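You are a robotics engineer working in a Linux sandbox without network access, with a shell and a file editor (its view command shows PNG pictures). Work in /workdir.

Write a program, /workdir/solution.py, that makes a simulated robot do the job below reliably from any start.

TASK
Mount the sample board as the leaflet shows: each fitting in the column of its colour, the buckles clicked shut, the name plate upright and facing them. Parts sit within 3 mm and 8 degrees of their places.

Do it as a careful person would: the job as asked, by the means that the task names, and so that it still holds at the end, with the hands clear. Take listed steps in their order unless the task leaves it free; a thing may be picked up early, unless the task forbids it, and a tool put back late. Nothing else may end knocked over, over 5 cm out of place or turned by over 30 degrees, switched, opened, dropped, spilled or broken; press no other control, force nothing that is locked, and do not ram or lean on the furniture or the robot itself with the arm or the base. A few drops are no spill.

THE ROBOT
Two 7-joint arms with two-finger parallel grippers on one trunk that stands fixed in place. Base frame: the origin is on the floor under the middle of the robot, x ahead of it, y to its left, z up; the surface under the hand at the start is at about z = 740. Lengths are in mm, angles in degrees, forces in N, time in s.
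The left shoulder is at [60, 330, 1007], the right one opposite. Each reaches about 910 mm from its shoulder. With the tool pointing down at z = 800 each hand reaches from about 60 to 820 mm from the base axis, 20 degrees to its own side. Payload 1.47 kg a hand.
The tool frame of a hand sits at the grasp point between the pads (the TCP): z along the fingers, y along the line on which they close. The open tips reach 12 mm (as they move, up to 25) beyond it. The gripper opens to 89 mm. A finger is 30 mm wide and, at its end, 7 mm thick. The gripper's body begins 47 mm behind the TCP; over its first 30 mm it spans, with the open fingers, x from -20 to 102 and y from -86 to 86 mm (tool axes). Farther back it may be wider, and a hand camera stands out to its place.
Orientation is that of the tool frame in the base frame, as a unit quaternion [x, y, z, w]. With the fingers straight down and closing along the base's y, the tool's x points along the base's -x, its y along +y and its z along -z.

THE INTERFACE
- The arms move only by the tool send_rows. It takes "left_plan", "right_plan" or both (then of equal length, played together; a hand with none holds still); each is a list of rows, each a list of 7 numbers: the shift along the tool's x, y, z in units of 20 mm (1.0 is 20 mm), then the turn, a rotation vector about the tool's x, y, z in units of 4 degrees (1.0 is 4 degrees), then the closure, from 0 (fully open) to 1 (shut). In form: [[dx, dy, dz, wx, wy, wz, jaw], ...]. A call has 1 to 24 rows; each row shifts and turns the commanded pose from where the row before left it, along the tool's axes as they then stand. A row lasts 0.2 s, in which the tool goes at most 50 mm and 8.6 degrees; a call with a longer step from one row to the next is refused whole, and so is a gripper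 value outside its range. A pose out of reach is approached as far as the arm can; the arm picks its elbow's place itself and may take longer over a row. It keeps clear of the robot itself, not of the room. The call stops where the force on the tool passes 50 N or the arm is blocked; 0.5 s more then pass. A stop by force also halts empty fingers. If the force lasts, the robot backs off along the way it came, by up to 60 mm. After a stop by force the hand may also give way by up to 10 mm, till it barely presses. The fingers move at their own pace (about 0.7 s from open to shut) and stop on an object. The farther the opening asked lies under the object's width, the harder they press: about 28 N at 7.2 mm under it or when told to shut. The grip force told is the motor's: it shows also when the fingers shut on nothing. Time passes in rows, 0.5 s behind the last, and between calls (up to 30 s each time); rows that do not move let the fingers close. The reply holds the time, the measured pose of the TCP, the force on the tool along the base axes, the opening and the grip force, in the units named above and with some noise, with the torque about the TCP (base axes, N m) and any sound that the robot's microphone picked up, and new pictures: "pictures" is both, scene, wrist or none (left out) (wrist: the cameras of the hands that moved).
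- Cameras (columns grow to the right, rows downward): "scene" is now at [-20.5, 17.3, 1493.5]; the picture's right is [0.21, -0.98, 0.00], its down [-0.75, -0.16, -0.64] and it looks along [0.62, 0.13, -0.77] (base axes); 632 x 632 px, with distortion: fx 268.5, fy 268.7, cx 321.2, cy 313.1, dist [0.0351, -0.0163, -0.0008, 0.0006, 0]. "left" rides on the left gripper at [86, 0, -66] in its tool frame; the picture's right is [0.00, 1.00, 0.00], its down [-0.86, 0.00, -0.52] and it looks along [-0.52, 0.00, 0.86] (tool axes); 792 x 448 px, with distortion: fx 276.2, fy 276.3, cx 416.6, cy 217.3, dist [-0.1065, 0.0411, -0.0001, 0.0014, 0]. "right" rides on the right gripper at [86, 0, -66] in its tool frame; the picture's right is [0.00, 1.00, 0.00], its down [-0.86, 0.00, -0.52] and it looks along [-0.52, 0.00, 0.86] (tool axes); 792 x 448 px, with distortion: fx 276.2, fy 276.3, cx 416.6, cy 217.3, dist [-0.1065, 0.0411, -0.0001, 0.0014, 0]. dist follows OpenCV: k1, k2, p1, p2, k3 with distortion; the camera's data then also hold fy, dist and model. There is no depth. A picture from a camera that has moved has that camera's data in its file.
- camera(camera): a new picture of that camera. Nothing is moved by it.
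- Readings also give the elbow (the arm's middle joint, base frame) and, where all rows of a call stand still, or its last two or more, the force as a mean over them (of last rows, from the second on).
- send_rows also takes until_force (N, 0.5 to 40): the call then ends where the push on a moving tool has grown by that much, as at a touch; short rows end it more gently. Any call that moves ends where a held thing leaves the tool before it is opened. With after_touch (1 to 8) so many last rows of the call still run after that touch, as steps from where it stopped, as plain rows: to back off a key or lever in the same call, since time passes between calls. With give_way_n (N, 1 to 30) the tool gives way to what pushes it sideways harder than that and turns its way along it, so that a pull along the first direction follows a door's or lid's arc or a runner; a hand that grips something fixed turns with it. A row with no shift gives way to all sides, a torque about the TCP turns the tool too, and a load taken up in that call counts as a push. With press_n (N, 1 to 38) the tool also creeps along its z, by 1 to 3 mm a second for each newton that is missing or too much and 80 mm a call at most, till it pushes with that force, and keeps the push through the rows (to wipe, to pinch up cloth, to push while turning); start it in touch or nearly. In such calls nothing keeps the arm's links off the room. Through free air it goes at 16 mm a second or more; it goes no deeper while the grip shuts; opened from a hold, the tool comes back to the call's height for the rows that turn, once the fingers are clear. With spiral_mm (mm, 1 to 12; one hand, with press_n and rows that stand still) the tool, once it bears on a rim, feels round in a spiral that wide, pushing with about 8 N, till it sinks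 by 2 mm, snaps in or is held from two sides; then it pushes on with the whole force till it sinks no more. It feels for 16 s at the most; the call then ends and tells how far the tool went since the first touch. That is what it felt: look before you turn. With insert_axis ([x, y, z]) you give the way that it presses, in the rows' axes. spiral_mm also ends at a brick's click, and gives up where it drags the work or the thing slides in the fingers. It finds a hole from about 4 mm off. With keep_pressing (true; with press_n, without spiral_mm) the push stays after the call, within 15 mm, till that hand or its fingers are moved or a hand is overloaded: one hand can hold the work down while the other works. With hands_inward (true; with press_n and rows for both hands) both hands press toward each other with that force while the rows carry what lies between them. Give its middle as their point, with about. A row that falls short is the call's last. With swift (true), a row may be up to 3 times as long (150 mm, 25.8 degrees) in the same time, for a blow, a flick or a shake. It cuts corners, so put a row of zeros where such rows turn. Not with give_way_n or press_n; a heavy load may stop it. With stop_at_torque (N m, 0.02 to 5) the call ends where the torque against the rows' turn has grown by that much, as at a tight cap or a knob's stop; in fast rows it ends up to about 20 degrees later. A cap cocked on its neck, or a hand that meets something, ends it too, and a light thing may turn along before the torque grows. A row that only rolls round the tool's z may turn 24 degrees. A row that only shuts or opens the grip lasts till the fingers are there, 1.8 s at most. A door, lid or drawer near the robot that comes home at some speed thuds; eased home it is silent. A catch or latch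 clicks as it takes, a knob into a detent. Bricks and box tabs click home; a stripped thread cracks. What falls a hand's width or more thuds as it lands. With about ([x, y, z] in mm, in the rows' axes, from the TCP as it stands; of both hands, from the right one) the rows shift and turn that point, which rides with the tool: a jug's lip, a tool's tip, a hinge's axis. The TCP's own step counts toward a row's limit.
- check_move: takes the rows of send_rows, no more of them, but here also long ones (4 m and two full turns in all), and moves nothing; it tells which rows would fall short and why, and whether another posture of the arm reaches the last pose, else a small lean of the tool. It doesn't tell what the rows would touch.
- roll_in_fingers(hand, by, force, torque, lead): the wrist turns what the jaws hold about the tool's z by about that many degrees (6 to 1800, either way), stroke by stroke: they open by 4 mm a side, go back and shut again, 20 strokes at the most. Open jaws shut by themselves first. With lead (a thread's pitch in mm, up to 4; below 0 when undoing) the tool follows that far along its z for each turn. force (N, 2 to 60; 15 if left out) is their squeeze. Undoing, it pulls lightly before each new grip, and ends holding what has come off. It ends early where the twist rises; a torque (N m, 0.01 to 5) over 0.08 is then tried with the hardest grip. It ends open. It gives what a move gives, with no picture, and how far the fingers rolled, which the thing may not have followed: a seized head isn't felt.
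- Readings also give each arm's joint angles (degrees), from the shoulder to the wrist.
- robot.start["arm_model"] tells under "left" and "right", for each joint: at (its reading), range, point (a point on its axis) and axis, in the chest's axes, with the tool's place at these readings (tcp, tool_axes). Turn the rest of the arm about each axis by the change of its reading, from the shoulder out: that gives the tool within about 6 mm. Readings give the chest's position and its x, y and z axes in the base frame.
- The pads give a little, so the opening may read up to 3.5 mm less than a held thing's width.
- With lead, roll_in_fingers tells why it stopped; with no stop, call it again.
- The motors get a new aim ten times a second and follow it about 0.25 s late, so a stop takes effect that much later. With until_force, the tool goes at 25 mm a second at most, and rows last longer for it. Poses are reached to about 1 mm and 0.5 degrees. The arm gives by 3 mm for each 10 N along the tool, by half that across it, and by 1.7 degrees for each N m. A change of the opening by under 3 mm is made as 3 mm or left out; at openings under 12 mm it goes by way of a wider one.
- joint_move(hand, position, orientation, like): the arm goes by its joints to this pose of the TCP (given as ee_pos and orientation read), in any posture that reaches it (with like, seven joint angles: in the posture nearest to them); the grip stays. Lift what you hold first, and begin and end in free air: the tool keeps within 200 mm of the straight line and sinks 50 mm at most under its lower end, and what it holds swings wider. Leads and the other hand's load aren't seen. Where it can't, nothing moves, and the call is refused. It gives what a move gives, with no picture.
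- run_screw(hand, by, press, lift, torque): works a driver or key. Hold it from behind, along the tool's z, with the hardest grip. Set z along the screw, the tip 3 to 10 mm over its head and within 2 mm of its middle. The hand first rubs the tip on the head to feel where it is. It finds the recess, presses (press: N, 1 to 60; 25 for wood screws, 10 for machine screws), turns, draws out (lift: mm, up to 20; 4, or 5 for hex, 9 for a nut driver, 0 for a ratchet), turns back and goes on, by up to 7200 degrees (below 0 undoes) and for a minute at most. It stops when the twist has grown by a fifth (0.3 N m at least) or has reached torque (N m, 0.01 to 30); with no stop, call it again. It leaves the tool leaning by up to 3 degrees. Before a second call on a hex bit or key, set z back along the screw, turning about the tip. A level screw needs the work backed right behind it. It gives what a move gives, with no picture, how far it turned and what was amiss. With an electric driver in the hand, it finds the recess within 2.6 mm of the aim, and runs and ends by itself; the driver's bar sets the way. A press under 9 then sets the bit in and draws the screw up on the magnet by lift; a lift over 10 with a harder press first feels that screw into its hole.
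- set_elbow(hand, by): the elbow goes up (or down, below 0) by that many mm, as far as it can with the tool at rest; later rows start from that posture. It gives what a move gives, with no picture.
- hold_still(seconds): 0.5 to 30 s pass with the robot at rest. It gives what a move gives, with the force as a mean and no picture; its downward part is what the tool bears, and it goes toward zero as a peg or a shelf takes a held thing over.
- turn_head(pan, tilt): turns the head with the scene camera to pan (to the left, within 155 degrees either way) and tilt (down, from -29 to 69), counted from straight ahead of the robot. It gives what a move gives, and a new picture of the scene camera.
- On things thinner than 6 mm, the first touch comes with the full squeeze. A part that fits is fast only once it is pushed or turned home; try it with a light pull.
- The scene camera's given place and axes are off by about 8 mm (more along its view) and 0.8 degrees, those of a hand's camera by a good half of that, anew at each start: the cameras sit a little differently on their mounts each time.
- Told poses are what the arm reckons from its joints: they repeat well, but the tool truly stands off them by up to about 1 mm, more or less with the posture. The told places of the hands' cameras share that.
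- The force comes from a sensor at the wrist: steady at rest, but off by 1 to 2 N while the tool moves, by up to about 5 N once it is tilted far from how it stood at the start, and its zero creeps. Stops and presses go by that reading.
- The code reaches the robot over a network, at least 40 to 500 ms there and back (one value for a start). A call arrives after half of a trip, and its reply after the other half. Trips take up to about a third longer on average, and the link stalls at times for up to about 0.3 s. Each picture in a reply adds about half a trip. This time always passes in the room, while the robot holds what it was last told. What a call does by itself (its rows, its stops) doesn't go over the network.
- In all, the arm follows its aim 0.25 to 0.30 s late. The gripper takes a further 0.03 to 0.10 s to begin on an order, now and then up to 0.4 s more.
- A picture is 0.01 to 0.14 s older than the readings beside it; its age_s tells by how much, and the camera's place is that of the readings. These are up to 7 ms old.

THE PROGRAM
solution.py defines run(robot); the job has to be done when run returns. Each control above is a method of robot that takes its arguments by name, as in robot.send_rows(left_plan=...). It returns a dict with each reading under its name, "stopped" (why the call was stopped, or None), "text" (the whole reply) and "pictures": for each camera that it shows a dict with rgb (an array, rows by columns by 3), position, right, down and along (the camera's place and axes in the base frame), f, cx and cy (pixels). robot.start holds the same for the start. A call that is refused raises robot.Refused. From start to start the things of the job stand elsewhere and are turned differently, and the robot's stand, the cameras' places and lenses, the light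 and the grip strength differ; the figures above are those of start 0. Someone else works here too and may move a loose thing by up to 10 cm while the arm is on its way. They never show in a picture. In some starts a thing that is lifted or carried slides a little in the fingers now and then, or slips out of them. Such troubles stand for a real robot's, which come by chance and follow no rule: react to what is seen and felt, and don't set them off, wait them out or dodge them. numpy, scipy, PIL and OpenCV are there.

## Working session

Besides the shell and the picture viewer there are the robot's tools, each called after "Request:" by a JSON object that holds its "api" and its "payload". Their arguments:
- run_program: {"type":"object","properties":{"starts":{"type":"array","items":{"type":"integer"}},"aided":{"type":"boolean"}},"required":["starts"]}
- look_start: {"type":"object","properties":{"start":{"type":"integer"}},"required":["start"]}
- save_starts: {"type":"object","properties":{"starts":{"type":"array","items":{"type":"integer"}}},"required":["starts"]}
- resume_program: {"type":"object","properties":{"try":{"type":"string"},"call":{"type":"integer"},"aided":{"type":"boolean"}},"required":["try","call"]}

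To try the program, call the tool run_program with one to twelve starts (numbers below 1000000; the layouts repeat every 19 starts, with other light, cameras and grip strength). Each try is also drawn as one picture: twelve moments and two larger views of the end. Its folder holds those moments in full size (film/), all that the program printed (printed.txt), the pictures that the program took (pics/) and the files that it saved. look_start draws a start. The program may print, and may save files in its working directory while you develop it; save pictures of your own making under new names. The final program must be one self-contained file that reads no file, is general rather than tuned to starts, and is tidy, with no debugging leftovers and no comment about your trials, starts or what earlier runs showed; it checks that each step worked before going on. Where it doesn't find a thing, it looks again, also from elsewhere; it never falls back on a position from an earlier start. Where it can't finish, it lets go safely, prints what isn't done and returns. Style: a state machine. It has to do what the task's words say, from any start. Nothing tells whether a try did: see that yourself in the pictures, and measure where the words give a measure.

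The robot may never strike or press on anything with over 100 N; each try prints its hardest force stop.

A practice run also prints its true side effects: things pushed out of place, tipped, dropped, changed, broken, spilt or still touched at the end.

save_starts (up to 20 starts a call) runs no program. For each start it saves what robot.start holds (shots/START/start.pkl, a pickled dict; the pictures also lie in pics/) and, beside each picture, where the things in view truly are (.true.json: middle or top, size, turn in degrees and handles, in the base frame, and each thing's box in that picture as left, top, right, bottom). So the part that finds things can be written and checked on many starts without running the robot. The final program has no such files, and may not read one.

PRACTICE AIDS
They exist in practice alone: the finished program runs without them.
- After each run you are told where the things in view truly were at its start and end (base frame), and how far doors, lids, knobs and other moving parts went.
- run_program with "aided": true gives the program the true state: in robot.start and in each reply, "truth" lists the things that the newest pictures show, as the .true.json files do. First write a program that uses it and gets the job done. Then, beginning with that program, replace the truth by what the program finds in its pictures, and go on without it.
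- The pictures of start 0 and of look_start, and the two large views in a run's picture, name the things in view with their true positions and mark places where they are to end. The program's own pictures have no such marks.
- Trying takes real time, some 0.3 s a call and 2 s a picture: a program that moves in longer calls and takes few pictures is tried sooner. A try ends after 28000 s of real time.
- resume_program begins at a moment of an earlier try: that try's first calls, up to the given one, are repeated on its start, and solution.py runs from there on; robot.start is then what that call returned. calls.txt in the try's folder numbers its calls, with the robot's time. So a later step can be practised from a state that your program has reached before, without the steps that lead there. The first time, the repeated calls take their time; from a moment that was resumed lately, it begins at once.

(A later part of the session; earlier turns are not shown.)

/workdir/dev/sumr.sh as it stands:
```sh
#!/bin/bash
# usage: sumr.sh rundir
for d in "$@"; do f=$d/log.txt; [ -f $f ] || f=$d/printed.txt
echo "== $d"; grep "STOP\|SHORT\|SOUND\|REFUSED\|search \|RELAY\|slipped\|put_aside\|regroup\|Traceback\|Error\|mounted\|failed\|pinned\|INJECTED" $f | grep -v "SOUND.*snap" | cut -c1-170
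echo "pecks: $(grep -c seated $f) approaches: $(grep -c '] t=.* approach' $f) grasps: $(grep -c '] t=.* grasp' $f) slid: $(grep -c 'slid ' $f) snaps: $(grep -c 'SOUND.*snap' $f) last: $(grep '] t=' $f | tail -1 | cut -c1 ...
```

Request:
{"api": "run_program", "payload": {"starts": [700,701,702,703,704,705,706,707,708,709,710,711]}}

```text
start 700: the program ran to its end; ended at 921 s after 550 calls; force stops 0; side effects: none; picture: runs/046_start700/film.png
truly, at the start (base frame, mm): orange buckle housing middle [422.0, 330.0, 746.0], turned -72.0 degrees; orange strap slider middle [424.0, 391.0, 744.0], turned -63.0 degrees; orange strap ring middle [268.0, 219.0, 744.0], turned 115.0 degrees; orange barrel lock middle [543.0, -261.0, 755.0], turned 47.0 degrees; orange cord end middle [454.0, -288.0, 749.0], turned 64.0 degrees; purple buckle housing middle [491.0, -195.0, 746.0], turned -79.0 degrees; purple strap slider middle [472.0, 240.0, 744.0], turned -144.0 degrees; purple strap ring middle [581.0, 235.0, 744.0], turned -53.0 degrees; purple barrel lock middle [272.0, -114.0, 755.0], turned 146.0 degrees; purple cord end middle [578.0, -170.0, 749.0], turned -103.0 degrees; white buckle housing middle [338.0, 370.0, 746.0], turned -111.0 degrees; white strap slider middle [375.0, -362.0, 744.0], turned -33.0 degrees; white strap ring middle [532.0, 335.0, 744.0], turned -64.0 degrees; white barrel lock middle [506.0, -420.0, 755.0], turned 13.0 degrees; white cord end middle [427.0, 498.0, 749.0], turned 54.0 degrees; name plate middle [332.0, -472.0, 756.0], turned -1.0 degrees
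truly, at the end (base frame, mm): orange buckle housing middle [393.0, 115.0, 762.0], turned -90.0 degrees; orange strap slider middle [445.0, 115.0, 760.0], turned -90.0 degrees; orange strap ring middle [484.0, 115.0, 760.0], turned -90.0 degrees; orange barrel lock middle [530.0, 138.0, 771.0], turned 91.0 degrees; orange cord end middle [530.0, 94.0, 765.0], turned 94.0 degrees; purple buckle housing middle [393.0, 21.0, 762.0], turned -90.0 degrees; purple strap slider middle [445.0, 20.0, 760.0], turned 90.0 degrees; purple strap ring middle [486.0, 20.0, 760.0], turned -90.0 degrees; purple barrel lock middle [530.0, 43.0, 771.0], turned -90.0 degrees; purple cord end middle [530.0, -2.0, 765.0], turned -88.0 degrees; white buckle housing middle [393.0, -75.0, 762.0], turned -90.0 degrees; white strap slider middle [444.0, -75.0, 760.0], turned 90.0 degrees; white strap ring middle [487.0, -75.0, 760.0], turned -90.0 degrees; white barrel lock middle [530.0, -52.0, 771.0], turned 89.0 degrees; white cord end middle [531.0, -97.0, 765.0], turned -7.0 degrees; name plate middle [558.0, 20.0, 773.0], turned -90.0 degrees
unmounted: [] snaps 3

start 701: the program ran to its end; ended at 949 s after 533 calls; force stops 0; side effects: none; picture: runs/046_start701/film.png
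truly, at the start (base frame, mm): orange buckle housing middle [574.0, 341.0, 746.0], turned -91.0 degrees; orange strap slider middle [573.0, 396.0, 744.0], turned 94.0 degrees; orange strap ring middle [578.0, 277.0, 744.0], turned -18.0 degrees; orange barrel lock middle [424.0, -365.0, 755.0], turned 31.0 degrees; orange cord end middle [543.0, -415.0, 749.0], turned -18.0 degrees; purple buckle housing middle [622.0, -182.0, 746.0], turned -82.0 degrees; purple strap slider middle [373.0, 431.0, 744.0], turned 18.0 degrees; purple strap ring middle [767.0, 444.0, 744.0], turned 117.0 degrees; purple barrel lock middle [467.0, -291.0, 755.0], turned 33.0 degrees; purple cord end middle [401.0, -112.0, 749.0], turned 52.0 degrees; white buckle housing middle [443.0, 386.0, 746.0], turned -83.0 degrees; white strap slider middle [522.0, -298.0, 744.0], turned 79.0 degrees; white strap ring middle [556.0, 535.0, 744.0], turned 177.0 degrees; white barrel lock middle [572.0, -221.0, 755.0], turned 11.0 degrees; white cord end middle [449.0, 484.0, 749.0], turned 101.0 degrees; name plate middle [358.0, -211.0, 756.0], turned 99.0 degrees
truly, at the end (base frame, mm): orange buckle housing middle [493.0, 165.0, 762.0], turned -90.0 degrees; orange strap slider middle [544.0, 165.0, 760.0], turned 90.0 degrees; orange strap ring middle [584.0, 165.0, 760.0], turned -90.0 degrees; orange barrel lock middle [630.0, 187.0, 771.0], turned 89.0 degrees; orange cord end middle [630.0, 143.0, 765.0], turned 37.0 degrees; purple buckle housing middle [493.0, 70.0, 762.0], turned -89.0 degrees; purple strap slider middle [545.0, 70.0, 760.0], turned -90.0 degrees; purple strap ring middle [586.0, 70.0, 760.0], turned -90.0 degrees; purple barrel lock middle [630.0, 93.0,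 771.0], turned 90.0 degrees; purple cord end middle [630.0, 48.0, 765.0], turned 68.0 degrees; white buckle housing middle [493.0, -24.0, 762.0], turned -90.0 degrees; white strap slider middle [545.0, -24.0, 760.0], turned 90.0 degrees; white strap ring middle [586.0, -25.0, 760.0], turned -90.0 degrees; white barrel lock middle [630.0, -2.0, 771.0], turned 90.0 degrees; white cord end middle [630.0, -47.0, 765.0], turned 56.0 degrees; name plate middle [658.0, 71.0, 773.0], turned -90.0 degrees
unmounted: [] snaps 3

start 702: the program ran to its end; ended at 956 s after 530 calls; force stops 0; side effects: none; picture: runs/046_start702/film.png
truly, at the start (base frame, mm): orange buckle housing middle [429.0, 459.0, 746.0], turned -89.0 degrees; orange strap slider middle [636.0, 298.0, 744.0], turned -15.0 degrees; orange strap ring middle [560.0, 432.0, 744.0], turned -117.0 degrees; orange barrel lock middle [460.0, -361.0, 755.0], turned 78.0 degrees; orange cord end middle [409.0, -321.0, 749.0], turned -49.0 degrees; purple buckle housing middle [597.0, -136.0, 746.0], turned -94.0 degrees; purple strap slider middle [367.0, 471.0, 744.0], turned -64.0 degrees; purple strap ring middle [643.0, 411.0, 744.0], turned -73.0 degrees; purple barrel lock middle [786.0, -214.0, 755.0], turned -1.0 degrees; purple cord end middle [692.0, -164.0, 749.0], turned 162.0 degrees; white buckle housing middle [502.0, 342.0, 746.0], turned -86.0 degrees; white strap slider middle [446.0, -159.0, 744.0], turned -20.0 degrees; white strap ring middle [418.0, 322.0, 744.0], turned 65.0 degrees; white barrel lock middle [719.0, 37.0, 755.0], turned 116.0 degrees; white cord end middle [586.0, 263.0, 749.0], turned 22.0 degrees; name plate middle [663.0, -226.0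, 756.0], turned 20.0 degrees
truly, at the end (base frame, mm): orange buckle housing middle [493.0, 165.0, 762.0], turned -90.0 degrees; orange strap slider middle [544.0, 165.0, 760.0], turned -89.0 degrees; orange strap ring middle [584.0, 165.0, 760.0], turned -91.0 degrees; orange barrel lock middle [630.0, 187.0, 771.0], turned -87.0 degrees; orange cord end middle [630.0, 143.0, 765.0], turned -4.0 degrees; purple buckle housing middle [493.0, 70.0, 762.0], turned -90.0 degrees; purple strap slider middle [544.0, 70.0, 760.0], turned 90.0 degrees; purple strap ring middle [586.0, 71.0, 760.0], turned -90.0 degrees; purple barrel lock middle [630.0, 93.0, 771.0], turned -89.0 degrees; purple cord end middle [630.0, 48.0, 765.0], turned 178.0 degrees; white buckle housing middle [493.0, -25.0, 762.0], turned -90.0 degrees; white strap slider middle [545.0, -25.0, 760.0], turned -90.0 degrees; white strap ring middle [587.0, -25.0, 760.0], turned -90.0 degrees; white barrel lock middle [630.0, -3.0, 771.0], turned -89.0 degrees; white cord end middle [630.0, -46.0, 765.0], turned -8.0 degrees; name plate middle [658.0, 70.0, 773.0], turned -90.0 degrees
unmounted: [] snaps 3

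start 703: the program ran to its end; ended at 935 s after 527 calls; force stops 0; side effects: none; picture: runs/046_start703/film.png
truly, at the start (base frame, mm): orange buckle housing middle [477.0, 431.0, 746.0], turned -107.0 degrees; orange strap slider middle [426.0, 332.0, 744.0], turned 161.0 degrees; orange strap ring middle [668.0, 524.0, 744.0], turned -119.0 degrees; orange barrel lock middle [507.0, -223.0, 755.0], turned -119.0 degrees; orange cord end middle [534.0, -317.0, 749.0], turned -10.0 degrees; purple buckle housing middle [579.0, -135.0, 746.0], turned -106.0 degrees; purple strap slider middle [737.0, 325.0, 744.0], turned 31.0 degrees; purple strap ring middle [595.0, 542.0, 744.0], turned 32.0 degrees; purple barrel lock middle [416.0, 3.0, 755.0], turned -158.0 degrees; purple cord end middle [553.0, -282.0, 749.0], turned 176.0 degrees; white buckle housing middle [528.0, 351.0, 746.0], turned -81.0 degrees; white strap slider middle [597.0, -217.0, 744.0], turned -152.0 degrees; white strap ring middle [463.0, 551.0, 744.0], turned -149.0 degrees; white barrel lock middle [762.0, -338.0, 755.0], turned 156.0 degrees; white cord end middle [596.0, 271.0, 749.0], turned -1.0 degrees; name plate middle [736.0, -223.0, 756.0], turned 167.0 degrees
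truly, at the end (base frame, mm): orange buckle housing middle [542.0, 165.0, 762.0], turned -90.0 degrees; orange strap slider middle [595.0, 165.0, 760.0], turned 90.0 degrees; orange strap ring middle [635.0, 165.0, 760.0], turned -89.0 degrees; orange barrel lock middle [681.0, 187.0, 771.0], turned -92.0 degrees; orange cord end middle [680.0, 143.0, 765.0], turned 20.0 degrees; purple buckle housing middle [544.0, 70.0, 762.0], turned -90.0 degrees; purple strap slider middle [595.0, 70.0, 760.0], turned -90.0 degrees; purple strap ring middle [636.0, 70.0, 760.0], turned -90.0 degrees; purple barrel lock middle [680.0, 91.0, 771.0], turned 89.0 degrees; purple cord end middle [680.0, 48.0, 765.0], turned -154.0 degrees; white buckle housing middle [543.0, -25.0, 762.0], turned -90.0 degrees; white strap slider middle [594.0, -24.0, 760.0], turned -90.0 degrees; white strap ring middle [636.0, -25.0, 760.0], turned -90.0 degrees; white barrel lock middle [680.0, -3.0, 771.0], turned -91.0 degrees; white cord end middle [680.0, -46.0, 765.0], turned 59.0 degrees; name plate middle [708.0, 69.0, 773.0], turned -90.0 degrees
unmounted: [] snaps 3

start 704: the program ran to its end; ended at 865 s after 495 calls; force stops 0; side effects: none; picture: runs/046_start704/film.png
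truly, at the start (base frame, mm): orange buckle housing middle [470.0, 297.0, 746.0], turned -79.0 degrees; orange strap slider middle [528.0, 115.0, 744.0], turned 17.0 degrees; orange strap ring middle [387.0, 211.0, 744.0], turned -139.0 degrees; orange barrel lock middle [678.0, -280.0, 755.0], turned -39.0 degrees; orange cord end middle [549.0, -542.0, 749.0], turned 11.0 degrees; purple buckle housing middle [576.0, -305.0, 746.0], turned -100.0 degrees; purple strap slider middle [371.0, 9.0, 744.0], turned 109.0 degrees; purple strap ring middle [702.0, 194.0, 744.0], turned 74.0 degrees; purple barrel lock middle [369.0, -344.0, 755.0], turned 106.0 degrees; purple cord end middle [548.0, -374.0, 749.0], turned 137.0 degrees; white buckle housing middle [512.0, 179.0, 746.0], turned -100.0 degrees; white strap slider middle [646.0, -360.0, 744.0], turned -74.0 degrees; white strap ring middle [643.0, 325.0, 744.0], turned -131.0 degrees; white barrel lock middle [655.0, -431.0, 755.0], turned 96.0 degrees; white cord end middle [639.0, 177.0, 749.0], turned -74.0 degrees; name plate middle [690.0, -488.0, 756.0], turned -84.0 degrees
truly, at the end (base frame, mm): orange buckle housing middle [493.0, 16.0, 762.0], turned -91.0 degrees; orange strap slider middle [544.0, 16.0, 760.0], turned 90.0 degrees; orange strap ring middle [585.0, 15.0, 760.0], turned -90.0 degrees; orange barrel lock middle [630.0, 38.0, 771.0], turned 95.0 degrees; orange cord end middle [630.0, -7.0, 765.0], turned 57.0 degrees; purple buckle housing middle [493.0, -80.0, 762.0], turned -90.0 degrees; purple strap slider middle [545.0, -79.0, 760.0], turned 90.0 degrees; purple strap ring middle [585.0, -80.0, 760.0], turned -90.0 degrees; purple barrel lock middle [630.0, -57.0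, 771.0], turned -87.0 degrees; purple cord end middle [631.0, -102.0, 765.0], turned 167.0 degrees; white buckle housing middle [493.0, -175.0, 762.0], turned -90.0 degrees; white strap slider middle [544.0, -175.0, 760.0], turned 90.0 degrees; white strap ring middle [587.0, -174.0, 760.0], turned -90.0 degrees; white barrel lock middle [630.0, -152.0, 771.0], turned -91.0 degrees; white cord end middle [630.0, -196.0, 765.0], turned 2.0 degrees; name plate middle [659.0, -79.0, 773.0], turned -90.0 degrees
unmounted: [] snaps 3

start 705: the program ran to its end; ended at 948 s after 564 calls; force stops 0; side effects: none; picture: runs/046_start705/film.png
truly, at the start (base frame, mm): orange buckle housing middle [595.0, 478.0, 746.0], turned -80.0 degrees; orange strap slider middle [618.0, 343.0, 744.0], turned -48.0 degrees; orange strap ring middle [560.0, 280.0, 744.0], turned -134.0 degrees; orange barrel lock middle [595.0, -157.0, 755.0], turned -104.0 degrees; orange cord end middle [496.0, -281.0, 749.0], turned 104.0 degrees; purple buckle housing middle [729.0, -136.0, 746.0], turned -117.0 degrees; purple strap slider middle [753.0, 313.0, 744.0], turned 94.0 degrees; purple strap ring middle [459.0, 483.0, 744.0], turned -109.0 degrees; purple barrel lock middle [421.0, -86.0, 755.0], turned -138.0 degrees; purple cord end middle [626.0, -258.0, 749.0], turned -16.0 degrees; white buckle housing middle [436.0, 411.0, 746.0], turned -96.0 degrees; white strap slider middle [572.0, -211.0, 744.0], turned 78.0 degrees; white strap ring middle [821.0, 428.0, 744.0], turned 162.0 degrees; white barrel lock middle [752.0, -291.0, 755.0], turned -9.0 degrees; white cord end middle [530.0, 598.0, 749.0], turned 11.0 degrees; name plate middle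 [568.0, -399.0, 756.0], turned 5.0 degrees
truly, at the end (base frame, mm): orange buckle housing middle [542.0, 166.0, 762.0], turned -90.0 degrees; orange strap slider middle [595.0, 165.0, 760.0], turned -90.0 degrees; orange strap ring middle [634.0, 165.0, 760.0], turned -91.0 degrees; orange barrel lock middle [680.0, 187.0, 771.0], turned -90.0 degrees; orange cord end middle [680.0, 143.0, 765.0], turned 135.0 degrees; purple buckle housing middle [543.0, 70.0, 762.0], turned -90.0 degrees; purple strap slider middle [595.0, 70.0, 760.0], turned -90.0 degrees; purple strap ring middle [636.0, 70.0, 760.0], turned -90.0 degrees; purple barrel lock middle [680.0, 92.0, 771.0], turned 89.0 degrees; purple cord end middle [680.0, 48.0, 765.0], turned 0.0 degrees; white buckle housing middle [544.0, -24.0, 762.0], turned -90.0 degrees; white strap slider middle [595.0, -24.0, 760.0], turned 90.0 degrees; white strap ring middle [636.0, -25.0, 760.0], turned -90.0 degrees; white barrel lock middle [680.0, -3.0, 771.0], turned 90.0 degrees; white cord end middle [680.0, -47.0, 765.0], turned 70.0 degrees; name plate middle [708.0, 70.0, 773.0], turned -90.0 degrees
unmounted: [] snaps 3

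start 706: the program ran to its end; ended at 870 s after 480 calls; force stops 0; side effects: none; picture: runs/046_start706/film.png
truly, at the start (base frame, mm): orange buckle housing middle [594.0, 296.0, 746.0], turned -117.0 degrees; orange strap slider middle [514.0, 393.0, 744.0], turned 155.0 degrees; orange strap ring middle [553.0, 235.0, 744.0], turned -101.0 degrees; orange barrel lock middle [384.0, -487.0, 755.0], turned -22.0 degrees; orange cord end middle [788.0, -341.0, 749.0], turned -52.0 degrees; purple buckle housing middle [576.0, -188.0, 746.0], turned -84.0 degrees; purple strap slider middle [431.0, 510.0, 744.0], turned 88.0 degrees; purple strap ring middle [712.0, 409.0, 744.0], turned 103.0 degrees; purple barrel lock middle [637.0, -448.0, 755.0], turned -127.0 degrees; purple cord end middle [375.0, -87.0, 749.0], turned -165.0 degrees; white buckle housing middle [412.0, 363.0, 746.0], turned -106.0 degrees; white strap slider middle [399.0, -362.0, 744.0], turned 83.0 degrees; white strap ring middle [360.0, 104.0, 744.0], turned 87.0 degrees; white barrel lock middle [492.0, -373.0, 755.0], turned 45.0 degrees; white cord end middle [717.0, 342.0, 749.0], turned -79.0 degrees; name plate middle [625.0, -277.0, 756.0], turned 42.0 degrees
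truly, at the end (base frame, mm): orange buckle housing middle [493.0, 115.0, 762.0], turned -90.0 degrees; orange strap slider middle [544.0, 115.0, 760.0], turned 91.0 degrees; orange strap ring middle [585.0, 116.0, 760.0], turned -90.0 degrees; orange barrel lock middle [630.0, 138.0, 771.0], turned -89.0 degrees; orange cord end middle [630.0, 94.0, 765.0], turned -22.0 degrees; purple buckle housing middle [493.0, 21.0, 762.0], turned -90.0 degrees; purple strap slider middle [544.0, 20.0, 760.0], turned -89.0 degrees; purple strap ring middle [585.0, 20.0, 760.0], turned -90.0 degrees; purple barrel lock middle [630.0, 43.0, 771.0], turned -89.0 degrees; purple cord end middle [630.0, -2.0, 765.0], turned -149.0 degrees; white buckle housing middle [494.0, -75.0, 762.0], turned -90.0 degrees; white strap slider middle [544.0, -74.0, 760.0], turned -90.0 degrees; white strap ring middle [587.0, -74.0, 760.0], turned -90.0 degrees; white barrel lock middle [630.0, -53.0, 771.0], turned 91.0 degrees; white cord end middle [630.0, -97.0, 765.0], turned -108.0 degrees; name plate middle [658.0, 20.0, 773.0], turned -90.0 degrees
unmounted: [] snaps 3

start 707: the program ran to its end; ended at 863 s after 501 calls; force stops 0; side effects: none; picture: runs/046_start707/film.png
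truly, at the start (base frame, mm): orange buckle housing middle [515.0, 293.0, 746.0], turned -82.0 degrees; orange strap slider middle [625.0, 302.0, 744.0], turned -142.0 degrees; orange strap ring middle [559.0, 229.0, 744.0], turned 37.0 degrees; orange barrel lock middle [726.0, -313.0, 755.0], turned -117.0 degrees; orange cord end middle [535.0, -444.0, 749.0], turned -137.0 degrees; purple buckle housing middle [580.0, -304.0, 746.0], turned -90.0 degrees; purple strap slider middle [442.0, 118.0, 744.0], turned -107.0 degrees; purple strap ring middle [629.0, 148.0, 744.0], turned 134.0 degrees; purple barrel lock middle [457.0, -280.0, 755.0], turned -128.0 degrees; purple cord end middle [372.0, -190.0, 749.0], turned -95.0 degrees; white buckle housing middle [400.0, 336.0, 746.0], turned -105.0 degrees; white strap slider middle [414.0, -477.0, 744.0], turned -13.0 degrees; white strap ring middle [571.0, 121.0, 744.0], turned 80.0 degrees; white barrel lock middle [363.0, -240.0, 755.0], turned -65.0 degrees; white cord end middle [679.0, 358.0, 749.0], turned -173.0 degrees; name plate middle [690.0, -550.0, 756.0], turned 28.0 degrees
truly, at the end (base frame, mm): orange buckle housing middle [493.0, 15.0, 762.0], turned -90.0 degrees; orange strap slider middle [543.0, 15.0, 760.0], turned 90.0 degrees; orange strap ring middle [585.0, 15.0, 760.0], turned -90.0 degrees; orange barrel lock middle [630.0, 37.0, 771.0], turned -88.0 degrees; orange cord end middle [630.0, -6.0, 765.0], turned -92.0 degrees; purple buckle housing middle [493.0, -80.0, 762.0], turned -90.0 degrees; purple strap slider middle [545.0, -80.0, 760.0], turned -91.0 degrees; purple strap ring middle [585.0, -79.0, 760.0], turned -90.0 degrees; purple barrel lock middle [630.0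, -57.0, 771.0], turned -90.0 degrees; purple cord end middle [630.0, -102.0, 765.0], turned -82.0 degrees; white buckle housing middle [493.0, -174.0, 762.0], turned -91.0 degrees; white strap slider middle [545.0, -175.0, 760.0], turned 90.0 degrees; white strap ring middle [586.0, -175.0, 760.0], turned -90.0 degrees; white barrel lock middle [629.0, -153.0, 771.0], turned 90.0 degrees; white cord end middle [630.0, -196.0, 765.0], turned -93.0 degrees; name plate middle [658.0, -80.0, 773.0], turned -90.0 degrees
unmounted: [] snaps 3

start 708: the program ran to its end; ended at 890 s after 503 calls; force stops 0; side effects: none; picture: runs/046_start708/film.png
truly, at the start (base frame, mm): orange buckle housing middle [499.0, 286.0, 746.0], turned -74.0 degrees; orange strap slider middle [713.0, 331.0, 744.0], turned -107.0 degrees; orange strap ring middle [468.0, 147.0, 744.0], turned 91.0 degrees; orange barrel lock middle [568.0, -382.0, 755.0], turned 63.0 degrees; orange cord end middle [302.0, -314.0, 749.0], turned -136.0 degrees; purple buckle housing middle [564.0, -278.0, 746.0], turned -68.0 degrees; purple strap slider middle [336.0, 260.0, 744.0], turned -174.0 degrees; purple strap ring middle [313.0, 212.0, 744.0], turned 8.0 degrees; purple barrel lock middle [353.0, -394.0, 755.0], turned -9.0 degrees; purple cord end middle [488.0, -375.0, 749.0], turned -8.0 degrees; white buckle housing middle [387.0, 327.0, 746.0], turned -99.0 degrees; white strap slider middle [517.0, -517.0, 744.0], turned -142.0 degrees; white strap ring middle [527.0, 223.0, 744.0], turned 155.0 degrees; white barrel lock middle [476.0, -331.0, 755.0], turned -123.0 degrees; white cord end middle [407.0, 259.0, 749.0], turned 32.0 degrees; name plate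 middle [645.0, -423.0, 756.0], turned 120.0 degrees
truly, at the end (base frame, mm): orange buckle housing middle [443.0, 15.0, 762.0], turned -90.0 degrees; orange strap slider middle [494.0, 14.0, 760.0], turned 90.0 degrees; orange strap ring middle [535.0, 15.0, 760.0], turned -90.0 degrees; orange barrel lock middle [580.0, 37.0, 771.0], turned 91.0 degrees; orange cord end middle [580.0, -6.0, 765.0], turned -106.0 degrees; purple buckle housing middle [443.0, -80.0, 762.0], turned -90.0 degrees; purple strap slider middle [494.0, -80.0, 760.0], turned 90.0 degrees; purple strap ring middle [535.0, -80.0, 760.0], turned -90.0 degrees; purple barrel lock middle [580.0, -57.0, 771.0], turned 91.0 degrees; purple cord end middle [580.0, -102.0, 765.0], turned 22.0 degrees; white buckle housing middle [443.0, -175.0, 762.0], turned -90.0 degrees; white strap slider middle [494.0, -174.0, 760.0], turned -90.0 degrees; white strap ring middle [536.0, -175.0, 760.0], turned -90.0 degrees; white barrel lock middle [580.0, -152.0, 771.0], turned -88.0 degrees; white cord end middle [580.0, -196.0, 765.0], turned 93.0 degrees; name plate middle [608.0, -79.0, 773.0], turned -90.0 degrees
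unmounted: [] snaps 3

start 709: the program ran to its end; ended at 821 s after 503 calls; force stops 0; side effects: none; picture: runs/046_start709/film.png
truly, at the start (base frame, mm): orange buckle housing middle [502.0, 479.0, 746.0], turned -87.0 degrees; orange strap slider middle [503.0, 307.0, 744.0], turned 22.0 degrees; orange strap ring middle [288.0, 600.0, 744.0], turned -122.0 degrees; orange barrel lock middle [288.0, -68.0, 755.0], turned -169.0 degrees; orange cord end middle [626.0, 24.0, 749.0], turned 55.0 degrees; purple buckle housing middle [487.0, -74.0, 746.0], turned -94.0 degrees; purple strap slider middle [655.0, 422.0, 744.0], turned -158.0 degrees; purple strap ring middle [416.0, 579.0, 744.0], turned -155.0 degrees; purple barrel lock middle [522.0, -142.0, 755.0], turned 97.0 degrees; purple cord end middle [255.0, 18.0, 749.0], turned -52.0 degrees; white buckle housing middle [312.0, 414.0, 746.0], turned -140.0 degrees; white strap slider middle [302.0, -250.0, 744.0], turned 107.0 degrees; white strap ring middle [492.0, 371.0, 744.0], turned -124.0 degrees; white barrel lock middle [362.0, -245.0, 755.0], turned -25.0 degrees; white cord end middle [450.0, 434.0, 749.0], turned 92.0 degrees; name plate middle [445.0, -170.0, 756.0], turned 80.0 degrees
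truly, at the end (base frame, mm): orange buckle housing middle [394.0, 215.0, 762.0], turned -90.0 degrees; orange strap slider middle [444.0, 215.0, 760.0], turned -90.0 degrees; orange strap ring middle [484.0, 215.0, 760.0], turned -90.0 degrees; orange barrel lock middle [530.0, 237.0, 771.0], turned 91.0 degrees; orange cord end middle [530.0, 194.0, 765.0], turned 70.0 degrees; purple buckle housing middle [393.0, 120.0, 762.0], turned -90.0 degrees; purple strap slider middle [444.0, 120.0, 760.0], turned 90.0 degrees; purple strap ring middle [486.0, 120.0, 760.0], turned -90.0 degrees; purple barrel lock middle [530.0, 143.0, 771.0], turned 89.0 degrees; purple cord end middle [530.0, 98.0, 765.0], turned -22.0 degrees; white buckle housing middle [393.0, 25.0, 762.0], turned -90.0 degrees; white strap slider middle [444.0, 26.0, 760.0], turned -90.0 degrees; white strap ring middle [486.0, 25.0, 760.0], turned -90.0 degrees; white barrel lock middle [530.0, 48.0, 771.0], turned 90.0 degrees; white cord end middle [530.0, 3.0, 765.0], turned 48.0 degrees; name plate middle [559.0, 121.0, 773.0], turned -90.0 degrees
unmounted: [] snaps 3

start 710: the program ran to its end; ended at 898 s after 512 calls; force stops 0; side effects: none; picture: runs/046_start710/film.png
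truly, at the start (base frame, mm): orange buckle housing middle [549.0, 459.0, 746.0], turned -76.0 degrees; orange strap slider middle [592.0, 383.0, 744.0], turned -84.0 degrees; orange strap ring middle [641.0, 388.0, 744.0], turned -15.0 degrees; orange barrel lock middle [349.0, -9.0, 755.0], turned 34.0 degrees; orange cord end middle [668.0, -152.0, 749.0], turned 139.0 degrees; purple buckle housing middle [605.0, -123.0, 746.0], turned -65.0 degrees; purple strap slider middle [692.0, 317.0, 744.0], turned -81.0 degrees; purple strap ring middle [617.0, 321.0, 744.0], turned 30.0 degrees; purple barrel lock middle [363.0, -364.0, 755.0], turned 32.0 degrees; purple cord end middle [460.0, -79.0, 749.0], turned -156.0 degrees; white buckle housing middle [414.0, 434.0, 746.0], turned -79.0 degrees; white strap slider middle [391.0, -284.0, 744.0], turned -85.0 degrees; white strap ring middle [620.0, 528.0, 744.0], turned 172.0 degrees; white barrel lock middle [604.0, -331.0, 755.0], turned -149.0 degrees; white cord end middle [452.0, 516.0, 749.0], turned -98.0 degrees; name plate middle [558.0, -191.0, 756.0], turned 19.0 degrees
truly, at the end (base frame, mm): orange buckle housing middle [493.0, 215.0, 762.0], turned -90.0 degrees; orange strap slider middle [544.0, 215.0, 760.0], turned 90.0 degrees; orange strap ring middle [585.0, 215.0, 760.0], turned -90.0 degrees; orange barrel lock middle [631.0, 237.0, 771.0], turned -89.0 degrees; orange cord end middle [630.0, 193.0, 765.0], turned 170.0 degrees; purple buckle housing middle [493.0, 120.0, 762.0], turned -90.0 degrees; purple strap slider middle [545.0, 120.0, 760.0], turned -90.0 degrees; purple strap ring middle [585.0, 120.0, 760.0], turned -89.0 degrees; purple barrel lock middle [630.0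, 142.0, 771.0], turned 91.0 degrees; purple cord end middle [630.0, 98.0, 765.0], turned -141.0 degrees; white buckle housing middle [494.0, 25.0, 762.0], turned -90.0 degrees; white strap slider middle [544.0, 26.0, 760.0], turned 90.0 degrees; white strap ring middle [586.0, 25.0, 760.0], turned -90.0 degrees; white barrel lock middle [630.0, 48.0, 771.0], turned -90.0 degrees; white cord end middle [630.0, 3.0, 765.0], turned -143.0 degrees; name plate middle [658.0, 120.0, 773.0], turned -90.0 degrees
unmounted: [] snaps 3

start 711: the program ran to its end; ended at 459 s after 193 calls; force stops 0; side effects: none; picture: runs/046_start711/film.png
truly, at the start (base frame, mm): orange buckle housing middle [284.0, 395.0, 746.0], turned -100.0 degrees; orange strap slider middle [551.0, 508.0, 744.0], turned 176.0 degrees; orange strap ring middle [460.0, 282.0, 744.0], turned -21.0 degrees; orange barrel lock middle [644.0, -84.0, 755.0], turned 8.0 degrees; orange cord end middle [275.0, 33.0, 749.0], turned 156.0 degrees; purple buckle housing middle [462.0, -182.0, 746.0], turned -87.0 degrees; purple strap slider middle [268.0, 259.0, 744.0], turned 84.0 degrees; purple strap ring middle [465.0, 385.0, 744.0], turned -13.0 degrees; purple barrel lock middle [259.0, -49.0, 755.0], turned 98.0 degrees; purple cord end middle [272.0, -198.0, 749.0], turned 131.0 degrees; white buckle housing middle [286.0, 464.0, 746.0], turned -111.0 degrees; white strap slider middle [326.0, -341.0, 744.0], turned 108.0 degrees; white strap ring middle [599.0, 315.0, 744.0], turned 90.0 degrees; white barrel lock middle [276.0, -361.0, 755.0], turned -15.0 degrees; white cord end middle [353.0, 412.0, 749.0], turned -147.0 degrees; name plate middle [580.0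, -185.0, 756.0], turned -64.0 degrees
truly, at the end (base frame, mm): orange buckle housing middle [284.0, 395.0, 746.0], turned -100.0 degrees; orange strap slider middle [551.0, 508.0, 744.0], turned 176.0 degrees; orange strap ring middle [460.0, 282.0, 744.0], turned -21.0 degrees; orange barrel lock middle [672.0, 159.0, 748.0], turned 12.0 degrees; orange cord end middle [275.0, 33.0, 749.0], turned 156.0 degrees; purple buckle housing middle [462.0, -182.0, 746.0], turned -87.0 degrees; purple strap slider middle [268.0, 259.0, 744.0], turned 84.0 degrees; purple strap ring middle [465.0, 385.0, 744.0], turned -13.0 degrees; purple barrel lock middle [531.0, 92.0, 771.0], turned 90.0 degrees; purple cord end middle [272.0, -198.0, 749.0], turned 131.0 degrees; white buckle housing middle [286.0, 464.0, 746.0], turned -111.0 degrees; white strap slider middle [326.0, -341.0, 744.0], turned 108.0 degrees; white strap ring middle [599.0, 315.0, 744.0], turned 90.0 degrees; white barrel lock middle [530.0, -3.0, 771.0], turned 89.0 degrees; white cord end middle [353.0, 412.0, 749.0], turned -147.0 degrees; name plate middle [558.0, 71.0, 773.0], turned -90.0 degrees
unmounted: ['orange barrel lock', 'white cord end', 'purple cord end', 'orange cord end', 'white strap ring', 'purple strap ring', 'orange strap ring', 'white strap slider', 'purple strap slider', 'orange strap slider', 'white buckle housing', 'purple buckle housing', 'orange buckle housing', 'white buckle prong', 'purple buckle prong', 'orange buckle prong'] snaps 0
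```

```bash
cd /workdir && bash dev/sumr.sh runs/046_start7* ; tail -90 runs/046_start711/log.txt | cut -c1-220; cat runs/046_start711/printed.txt | tail
```

```text
== runs/046_start700
    STOP 161 send_rows stopped in row 3 (right hand): the held thing left the tool; the commanded pose is now the measured one
The orange barrel lock slipped out of the fingers.
    pinned orange barrel lock [ 527.27 -282.07  748.  ] 0.953 505.42 [ 535.44 -271.3   748.05   96.68   47.08  -94.46]
[162-170] t=299 cpu=3.0 search orange barrel lock right J=[8, 16, -1, 115, 0, 49, 7]
    plan RELAY [ 505.   -304.76  740.13] cost 4.503 gripyaw 240 pitch 55 open 27.998 facing 0.0 [ 535.44 -271.3   748.05   96.68   47.08  -94.46]
    pinned orange barrel lock [ 506.61 -309.4   748.  ] 0.92 445.196 [ 505.61 -304.38  739.19   -0.98   -0.38   -3.72]
[183-191] t=337 cpu=3.7 search orange barrel lock right J=[6, 5, -7, 130, 1, 45, 78]
pecks: 19 approaches: 23 grasps: 23 slid: 3 snaps: 3 last: [549-550] t=920 cpu=0.0 finish orange bu
== runs/046_start701
    pinned name plate [ 358.87 -211.28  748.  ] 0.875 2516.19 [ 359.3  -211.33  739.93    0.01   -0.5     9.35]
[64-72] t=162 cpu=3.6 search name plate left J=[60, 23, -1, 105, 0, 52, 159]
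    plan RELAY [ 520. -110.  740.] cost 9.487 gripyaw 0 pitch 0 open 28.0 facing 1.24 [ 425.   -364.81  740.      0.      0.    -60.05]
    plan RELAY [ 565. -125.  740.] cost 9.075 gripyaw 15 pitch 0 open 27.7 facing 0.0 [ 543.83 -414.02  740.      0.      0.      0.  ]
pecks: 20 approaches: 22 grasps: 22 slid: 3 snaps: 3 last: [532-533] t=949 cpu=0.0 finish orange bu
== runs/046_start702
    plan RELAY [535.  25. 756.] cost 23.791 gripyaw 345 pitch -10 open 28.0 facing 0.882 [ 786.02 -213.29  740.      0.      0.     88.56]
    REFUSED 2 [ 784.21 -213.09  845.   -102.83  137.57    9.  ] [535.71  24.88 845.    21.92 168.57  -2.08] [  39.12   27.4    -0.    102.68  -11.73   44.6  -118.08]
    REFUSED 1 [ 784.21 -213.09  845.   -102.83  137.57    9.  ] [694.43 -68.1  849.37 174.69  41.96   7.22] [22.76 46.83 -0.   69.06 -1.09 59.59 -3.74]
    plan RELAY [ 535. -110.  740.] cost 9.536 gripyaw 0 pitch 0 open 28.0 facing 0.759 [ 459.84 -361.13  740.      0.      0.    170.06]
    plan RELAY [ 460. -215.  740.] cost 9.6 gripyaw 45 pitch 0 open 27.7 facing 0.0 [ 408.87 -321.12  740.      0.      0.      0.  ]
pecks: 18 approaches: 23 grasps: 23 slid: 3 snaps: 3 last: [529-530] t=956 cpu=0.0 finish orange bu
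== runs/046_start703
    plan RELAY [535.  -5. 756.] cost 9.831 gripyaw 90 pitch 0 open 22.0 facing 1.0 [ 736.47 -222.24  740.     -0.     -0.   -102.89]
    plan RELAY [565. 115. 756.] cost 9.494 gripyaw 0 pitch 0 open 27.7 facing 0.0 [594.81 271.46 740.     0.     0.     0.  ]
    plan RELAY [ 520. -170.  740.] cost 11.741 gripyaw 45 pitch 0 open 27.7 facing 0.0 [ 553.18 -282.52  740.      0.      0.      0.  ]
    plan RELAY [ 520. -170.  740.] cost 9.065 gripyaw 45 pitch 0 open 27.7 facing 0.0 [ 533.84 -317.07  740.      0.      0.      0.  ]
pecks: 17 approaches: 23 grasps: 23 slid: 3 snaps: 3 last: [526-527] t=935 cpu=0.0 finish orange bu
== runs/046_start704
    plan RELAY [580. 100. 740.] cost 9.474 gripyaw 0 pitch 0 open 27.7 facing 0.0 [638.91 177.2  740.     0.     0.     0.  ]
    plan RELAY [580. 115. 740.] cost 11.509 gripyaw 0 pitch 0 open 59.0 facing 0.0 [642.49 324.78 740.     0.     0.   -40.71]
pecks: 18 approaches: 21 grasps: 21 slid: 3 snaps: 3 last: [494-495] t=865 cpu=0.0 finish orange bu
== runs/046_start705
    plan RELAY [ 520. -170.  740.] cost 9.922 gripyaw 90 pitch 0 open 22.0 facing 1.0 [ 567.98 -399.38  740.      0.      0.     95.11]
    plan RELAY [ 580. -110.  740.] cost 9.112 gripyaw 0 pitch 0 open 28.0 facing 0.805 [ 595.09 -156.58  740.      0.      0.    -13.43]
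    plan RELAY [565. 115. 756.] cost 9.305 gripyaw 0 pitch 0 open 27.7 facing 0.0 [529.76 597.27 740.     0.     0.     0.  ]
    plan RELAY [ 550. -140.  740.] cost 11.744 gripyaw 0 pitch 0 open 27.7 facing 0.0 [ 625.82 -258.1   740.      0.      0.      0.  ]
    plan RELAY [ 565. -125.  740.] cost 9.073 gripyaw 0 pitch 0 open 27.7 facing 0.0 [ 495.41 -280.3   740.      0.      0.      0.  ]
    plan RELAY [565. 115. 756.] cost 41.642 gripyaw 270 pitch 20 open 41.33 facing 0.0 [ 820.06  427.92  740.     -0.     -0.   -108.06]
pecks: 17 approaches: 25 grasps: 25 slid: 3 snaps: 3 last: [563-564] t=948 cpu=0.0 finish orange bu
== runs/046_start706
    plan RELAY [ 505. -170.  740.] cost 8.721 gripyaw 0 pitch 0 open 28.0 facing 1.149 [ 383.8  -485.75  740.      0.      0.     62.69]
pecks: 16 approaches: 20 grasps: 20 slid: 3 snaps: 3 last: [479-480] t=870 cpu=0.0 finish orange bu
== runs/046_start707
    plan RELAY [535. -20. 756.] cost 11.831 gripyaw 15 pitch 0 open 27.7 facing 0.0 [677.22 358.41 740.     0.     0.     0.  ]
pecks: 20 approaches: 21 grasps: 21 slid: 3 snaps: 3 last: [500-501] t=863 cpu=0.0 finish orange bu
== runs/046_start708
    plan RELAY [475. 100. 740.] cost 9.068 gripyaw 0 pitch 0 open 27.7 facing 0.0 [406.45 259.1  740.     0.     0.     0.  ]
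pecks: 19 approaches: 21 grasps: 21 slid: 3 snaps: 3 last: [502-503] t=890 cpu=0.0 finish orange bu
== runs/046_start709
    plan RELAY [ 505. -185.  740.] cost 8.325 gripyaw 180 pitch 0 open 47.0 facing 0.0 [ 538.27 -280.53  740.      0.      0.      8.4 ]
pecks: 19 approaches: 21 grasps: 21 slid: 3 snaps: 3 last: [502-503] t=821 cpu=0.0 finish orange bu
== runs/046_start710
    plan RELAY [ 475. -155.  740.] cost 8.731 gripyaw 0 pitch 0 open 28.0 facing 0.849 [ 363.17 -363.52  740.      0.      0.    -57.19]
    plan RELAY [610. -65. 740.] cost 10.313 gripyaw 0 pitch 0 open 27.7 facing 0.0 [ 668.15 -151.8   740.      0.      0.      0.  ]
    plan RELAY [ 490. -155.  740.] cost 8.744 gripyaw 180 pitch 0 open 47.0 facing 0.0 [ 500.08 -294.01  740.      0.      0.      5.94]
pecks: 16 approaches: 22 grasps: 22 slid: 3 snaps: 3 last: [511-512] t=898 cpu=0.0 finish orange bu
== runs/046_start711
    STOP 145 joint_move stopped (left hand): the held thing left the tool; the commanded pose is now the measured one
    SOUND 145 thud
The orange barrel lock slipped out of the fingers.
    pinned orange barrel lock [661.78 159.04 748.  ] 0.824 288.489 [673.81 142.92 747.51 -81.52  50.6   63.79]
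[145-152] t=305 cpu=3.0 search orange barrel lock left J=[20, 29, 0, 96, 0, 55, 19]
    pinned orange barrel lock [669.72 158.93 748.  ] 0.867 344.816 [673.92 143.13 748.11 -79.59  60.09  72.44]
[152-162] t=339 cpu=3.1 search orange barrel lock left J=[15, 34, -1, 88, 1, 58, 133]
    pinned orange barrel lock [669.8  159.07 748.  ] 0.873 339.274 [673.87 143.15 748.06 -78.18  63.12  75.03]
[162-172] t=376 cpu=2.9 search orange barrel lock left J=[13, 34, 0, 88, 0, 58, 134]
    pinned orange barrel lock [667.63 159.99 748.  ] 0.852 351.044 [673.71 142.91 748.53 -80.13  63.57  73.28]
[172-182] t=412 cpu=2.8 search orange barrel lock left J=[14, 33, 0, 89, 0, 58, 134]
    pinned orange barrel lock [667.61 159.87 748.  ] 0.845 347.602 [673.73 142.98 748.29 -80.85  59.02  70.44]
[182-192] t=448 cpu=2.7 search orange barrel lock left J=[13, 33, 0, 89, 0, 58, 134]
pecks: 3 approaches: 9 grasps: 4 slid: 0 snaps: 0 last: [192-193] t=459 cpu=0.0 finish orange ba
    orange cord end [274.28  32.06 740.     0.  ] 1.151 0.0
    white strap ring [ 599.55  314.6   740.   -176.45] 0.602 0.0
    purple strap ring [463.31 383.63 740.    78.9 ] 0.787 0.0
    orange strap ring [459.33 281.23 740.    69.27] 0.958 0.0
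    white strap slider [ 324.8  -342.39  740.     18.69] 0.978 0.0
    purple strap slider [267.76 258.18 740.    -5.27] 0.872 0.0
    orange strap slider [551.69 506.12 740.    86.52] 1.046 0.0
    white buckle housing [286.94 463.09 740.   -21.53] 1.039 0.0
    purple buckle housing [ 460.54 -183.02  740.      2.7 ] 1.002 0.0
    orange buckle housing None 0.0 0.0
    white buckle prong [339.09 319.92 740.    27.18] 0.742 0.0
    purple buckle prong [ 343.52 -196.32  740.    -32.31] 0.879 0.0
    orange buckle prong [ 433.5  -254.3   740.     -4.81] 1.05 0.0
    track name plate [ 0.74 -0.34  0.    0.    0.   -0.45] 0.973 0.989
    ripple 0.009 0.006 1339.676
[66-70] t=154 cpu=0.7 find_front name plate left J=[43, 64, -1, 35, 1, 81, 43]
    track name plate [0.12 0.16 0.   0.   0.   0.04] 0.98 0.993
[70-74] t=166 cpu=0.6 approach name plate right J=[14, 22, 2, 110, 0, 49, -100]
    plan mounts cost 1.896 gripyaw 270 pitch 0 open 22.0 facing 1.0 [ 579.61 -185.68  740.      0.      0.     26.53]
    grasped 10.0 10.0 [-0.1  -0.05  0.    0.    0.   -0.28] [ 0.12 -0.35  0.06  0.28  0.23 -0.28] [ 0.2  0.6 -0.1]
[74-77] t=173 cpu=0.0 grasp name plate right J=[14, 28, 2, 112, -1, 40, -100]
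    board [ 0.12 -0.18  0.24 -0.01 -0.1  -0.01] 0.865
[77-82] t=180 cpu=0.1 carry name plate right J=[37, 42, 2, 82, -1, 55, -51]
    seated (0, 0) [ 0.53  0.52  0.64 -0.1   0.1   0.12] [0.4 0.8 0. ] 10.0
[82-86] t=187 cpu=0.0 seat name plate right J=[37, 42, 2, 82, -2, 56, -51]
    board [ 0.11 -0.2  -0.11 -0.02 -0.12  0.02] 0.933
    board [ 0.34 -0.34 -0.12 -0.02 -0.13  0.08] 0.901
    track name plate [ 0.56  0.16  0.    0.    0.   -0.01] 0.853 0.995
    track name plate [0.66 0.32 0.   0.   0.   0.08] 0.906 0.972
    ripple 0.204 0.006 1775.934
    confirm name plate [True, True] [1.32 0.07] 1.0
[86-92] t=196 cpu=0.7 verify name plate right J=[41, 34, 0, 88, 0, 58, -140]
    track white barrel lock [-0.23  0.24  0.    0.    0.    0.  ] 0.936 0.779
[92-94] t=204 cpu=0.5 find_front white barrel lock right J=[-17, -51, 1, 175, 2, 56, 103]
    track white barrel lock [0.22 0.2  0.   0.   0.   0.  ] 0.959 0.889
[94-97] t=211 cpu=0.4 approach white barrel lock right J=[-7, -46, -2, 175, -2, 50, -81]
    plan mounts cost 0.779 gripyaw 180 pitch 0 open 28.0 facing 0.849 [ 275.11 -361.97  740.      0.      0.     75.51]
    grasped 16.0 16 [ 0. -0.  0.  0.  0.  0.] [-0.09 -0.06 -0.23 -0.25 -0.05 -0.21] [ 0.   0.6 -0.1]
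[97-100] t=218 cpu=0.0 grasp white barrel lock right J=[-6, -26, -2, 179, -3, 26, -81]
    board [-0.04 -0.06  0.14  0.03 -0.02  0.03] 0.735
[100-105] t=227 cpu=0.1 carry white barrel lock right J=[33, 31, 2, 103, -2, 46, -144]
    seated (0, 0) [-0.12  0.27 -0.14 -0.03 -0.09 -0.23] [ 0.5  0.2 -0.2] 16.0
[105-109] t=234 cpu=0.0 seat white barrel lock right J=[32, 30, 3, 103, -2, 47, -143]
    board [0.12 0.05 0.09 0.02 0.01 0.01] 0.872
    board [ 0.11 -0.29 -0.12 -0.03 -0.04  0.13] 0.857
    track white barrel lock [-0.    0.13  0.    0.    0.    0.  ] 0.922 0.907
    track white barrel lock [-0.18  0.01  0.    0.    0.    0.  ] 0.911 0.904
    confirm white barrel lock [True, True] [0.23 1.56] 0.872
[109-115] t=241 cpu=0.6 verify white barrel lock right J=[38, 22, -2, 107, 1, 52, -144]
    track purple barrel lock [-0.24 -0.21  0.    0.    0.    0.  ] 0.952 0.922
[115-118] t=246 cpu=0.4 approach purple barrel lock right J=[54, -12, 1, 152, 0, 40, -134]
    plan mounts cost 0.045 gripyaw 0 pitch 0 open 28.0 facing 1.179 [258.42 -50.9  740.     0.     0.     8.11]
    grasped 16.0 16 [-0.03  0.18  0.    0.    0.   -0.  ] [-0.09  0.17 -0.13  0.    0.   -0.09] [ 0.4  0.4 -0.5]
[118-121] t=252 cpu=0.0 grasp purple barrel lock right J=[53, 0, 2, 155, 0, 25, -133]
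    board [ 0.18 -0.29  0.12 -0.04 -0.07  0.09] 0.81
[121-126] t=260 cpu=0.1 carry purple barrel lock right J=[42, 42, 0, 84, 0, 54, -138]
    seated (0, 0) [ 0.42  0.51 -0.21 -0.19  0.07 -0.06] [0.2 0.3 1. ] 16.0
[126-130] t=266 cpu=0.0 seat purple barrel lock right J=[42, 41, 0, 85, 0, 55, -138]
    board [ 0.21 -0.44 -0.03 -0.09 -0.08  0.1 ] 0.883
    board [ 0.23 -0.44  0.12 -0.09 -0.07  0.06] 0.9
    track purple barrel lock [0.42 0.06 0.   0.   0.   0.  ] 0.794 0.897
    track purple barrel lock [-0.27  0.16  0.    0.    0.    0.  ] 0.805 0.902
    confirm purple barrel lock [True, True] [0.27 1.73] 0.872
[130-136] t=274 cpu=0.6 verify purple barrel lock right J=[43, 33, 1, 89, -1, 58, -136]
    track orange barrel lock [-0.03  0.34  0.    0.    0.    0.  ] 0.955 0.989
[136-140] t=283 cpu=0.3 approach orange barrel lock left J=[35, 64, 2, 37, -2, 78, -165]
    plan mounts cost 3.926 gripyaw 240 pitch 0 open 28.0 facing 0.709 [643.31 -85.58 740.     0.     0.    99.06]
    grasped 16.0 16 [ 0.03  0.08  0.    0.   -0.   -0.  ] [-0.01  0.08 -0.21 -0.02 -0.11 -0.16] [-0.3 -0.6  0. ]
[140-143] t=289 cpu=0.0 grasp orange barrel lock left J=[34, 68, 3, 42, -3, 70, -165]
    STOP 145 joint_move stopped (left hand): the held thing left the tool; the commanded pose is now the measured one
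    SOUND 145 thud
[143-145] t=293 cpu=0.0 carry orange barrel lock left J=[18, 24, 3, 104, -2, 52, -115]
The orange barrel lock slipped out of the fingers.
[145-145] t=293 cpu=0.0 dropped orange barrel lock left J=[18, 24, 3, 104, -2, 52, -115]
    pinned orange barrel lock [661.78 159.04 748.  ] 0.824 288.489 [673.81 142.92 747.51 -81.52  50.6   63.79]
[145-152] t=305 cpu=3.0 search orange barrel lock left J=[20, 29, 0, 96, 0, 55, 19]
[152-152] t=305 cpu=1.3 approach orange barrel lock left J=[20, 29, 0, 96, 0, 55, 19]
    pinned orange barrel lock [669.72 158.93 748.  ] 0.867 344.816 [673.92 143.13 748.11 -79.59  60.09  72.44]
[152-162] t=339 cpu=3.1 search orange barrel lock left J=[15, 34, -1, 88, 1, 58, 133]
[162-162] t=339 cpu=1.3 approach orange barrel lock left J=[15, 34, -1, 88, 1, 58, 133]
    pinned orange barrel lock [669.8  159.07 748.  ] 0.873 339.274 [673.87 143.15 748.06 -78.18  63.12  75.03]
[162-172] t=376 cpu=2.9 search orange barrel lock left J=[13, 34, 0, 88, 0, 58, 134]
[172-172] t=376 cpu=1.2 approach orange barrel lock left J=[13, 34, 0, 88, 0, 58, 134]
    pinned orange barrel lock [667.63 159.99 748.  ] 0.852 351.044 [673.71 142.91 748.53 -80.13  63.57  73.28]
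[172-182] t=412 cpu=2.8 search orange barrel lock left J=[14, 33, 0, 89, 0, 58, 134]
[182-182] t=412 cpu=1.3 approach orange barrel lock left J=[14, 33, 0, 89, 0, 58, 134]
    pinned orange barrel lock [667.61 159.87 748.  ] 0.845 347.602 [673.73 142.98 748.29 -80.85  59.02  70.44]
[182-192] t=448 cpu=2.7 search orange barrel lock left J=[13, 33, 0, 89, 0, 58, 134]
[192-192] t=448 cpu=1.3 approach orange barrel lock left J=[13, 33, 0, 89, 0, 58, 134]
[192-193] t=459 cpu=0.0 finish orange barrel lock left J=[-13, -43, -2, 156, -2, 68, -158]
unmounted: ['orange barrel lock', 'white cord end', 'purple cord end', 'orange cord end', 'white strap ring', 'purple strap ring', 'orange strap ring', 'white strap slider', 'purple strap slider', 'orange strap slider', 'white buckle housing', 'purple buckle housing', 'orange buckle housing', 'white buckle prong', 'purple buckle prong', 'orange buckle prong'] snaps 0
```

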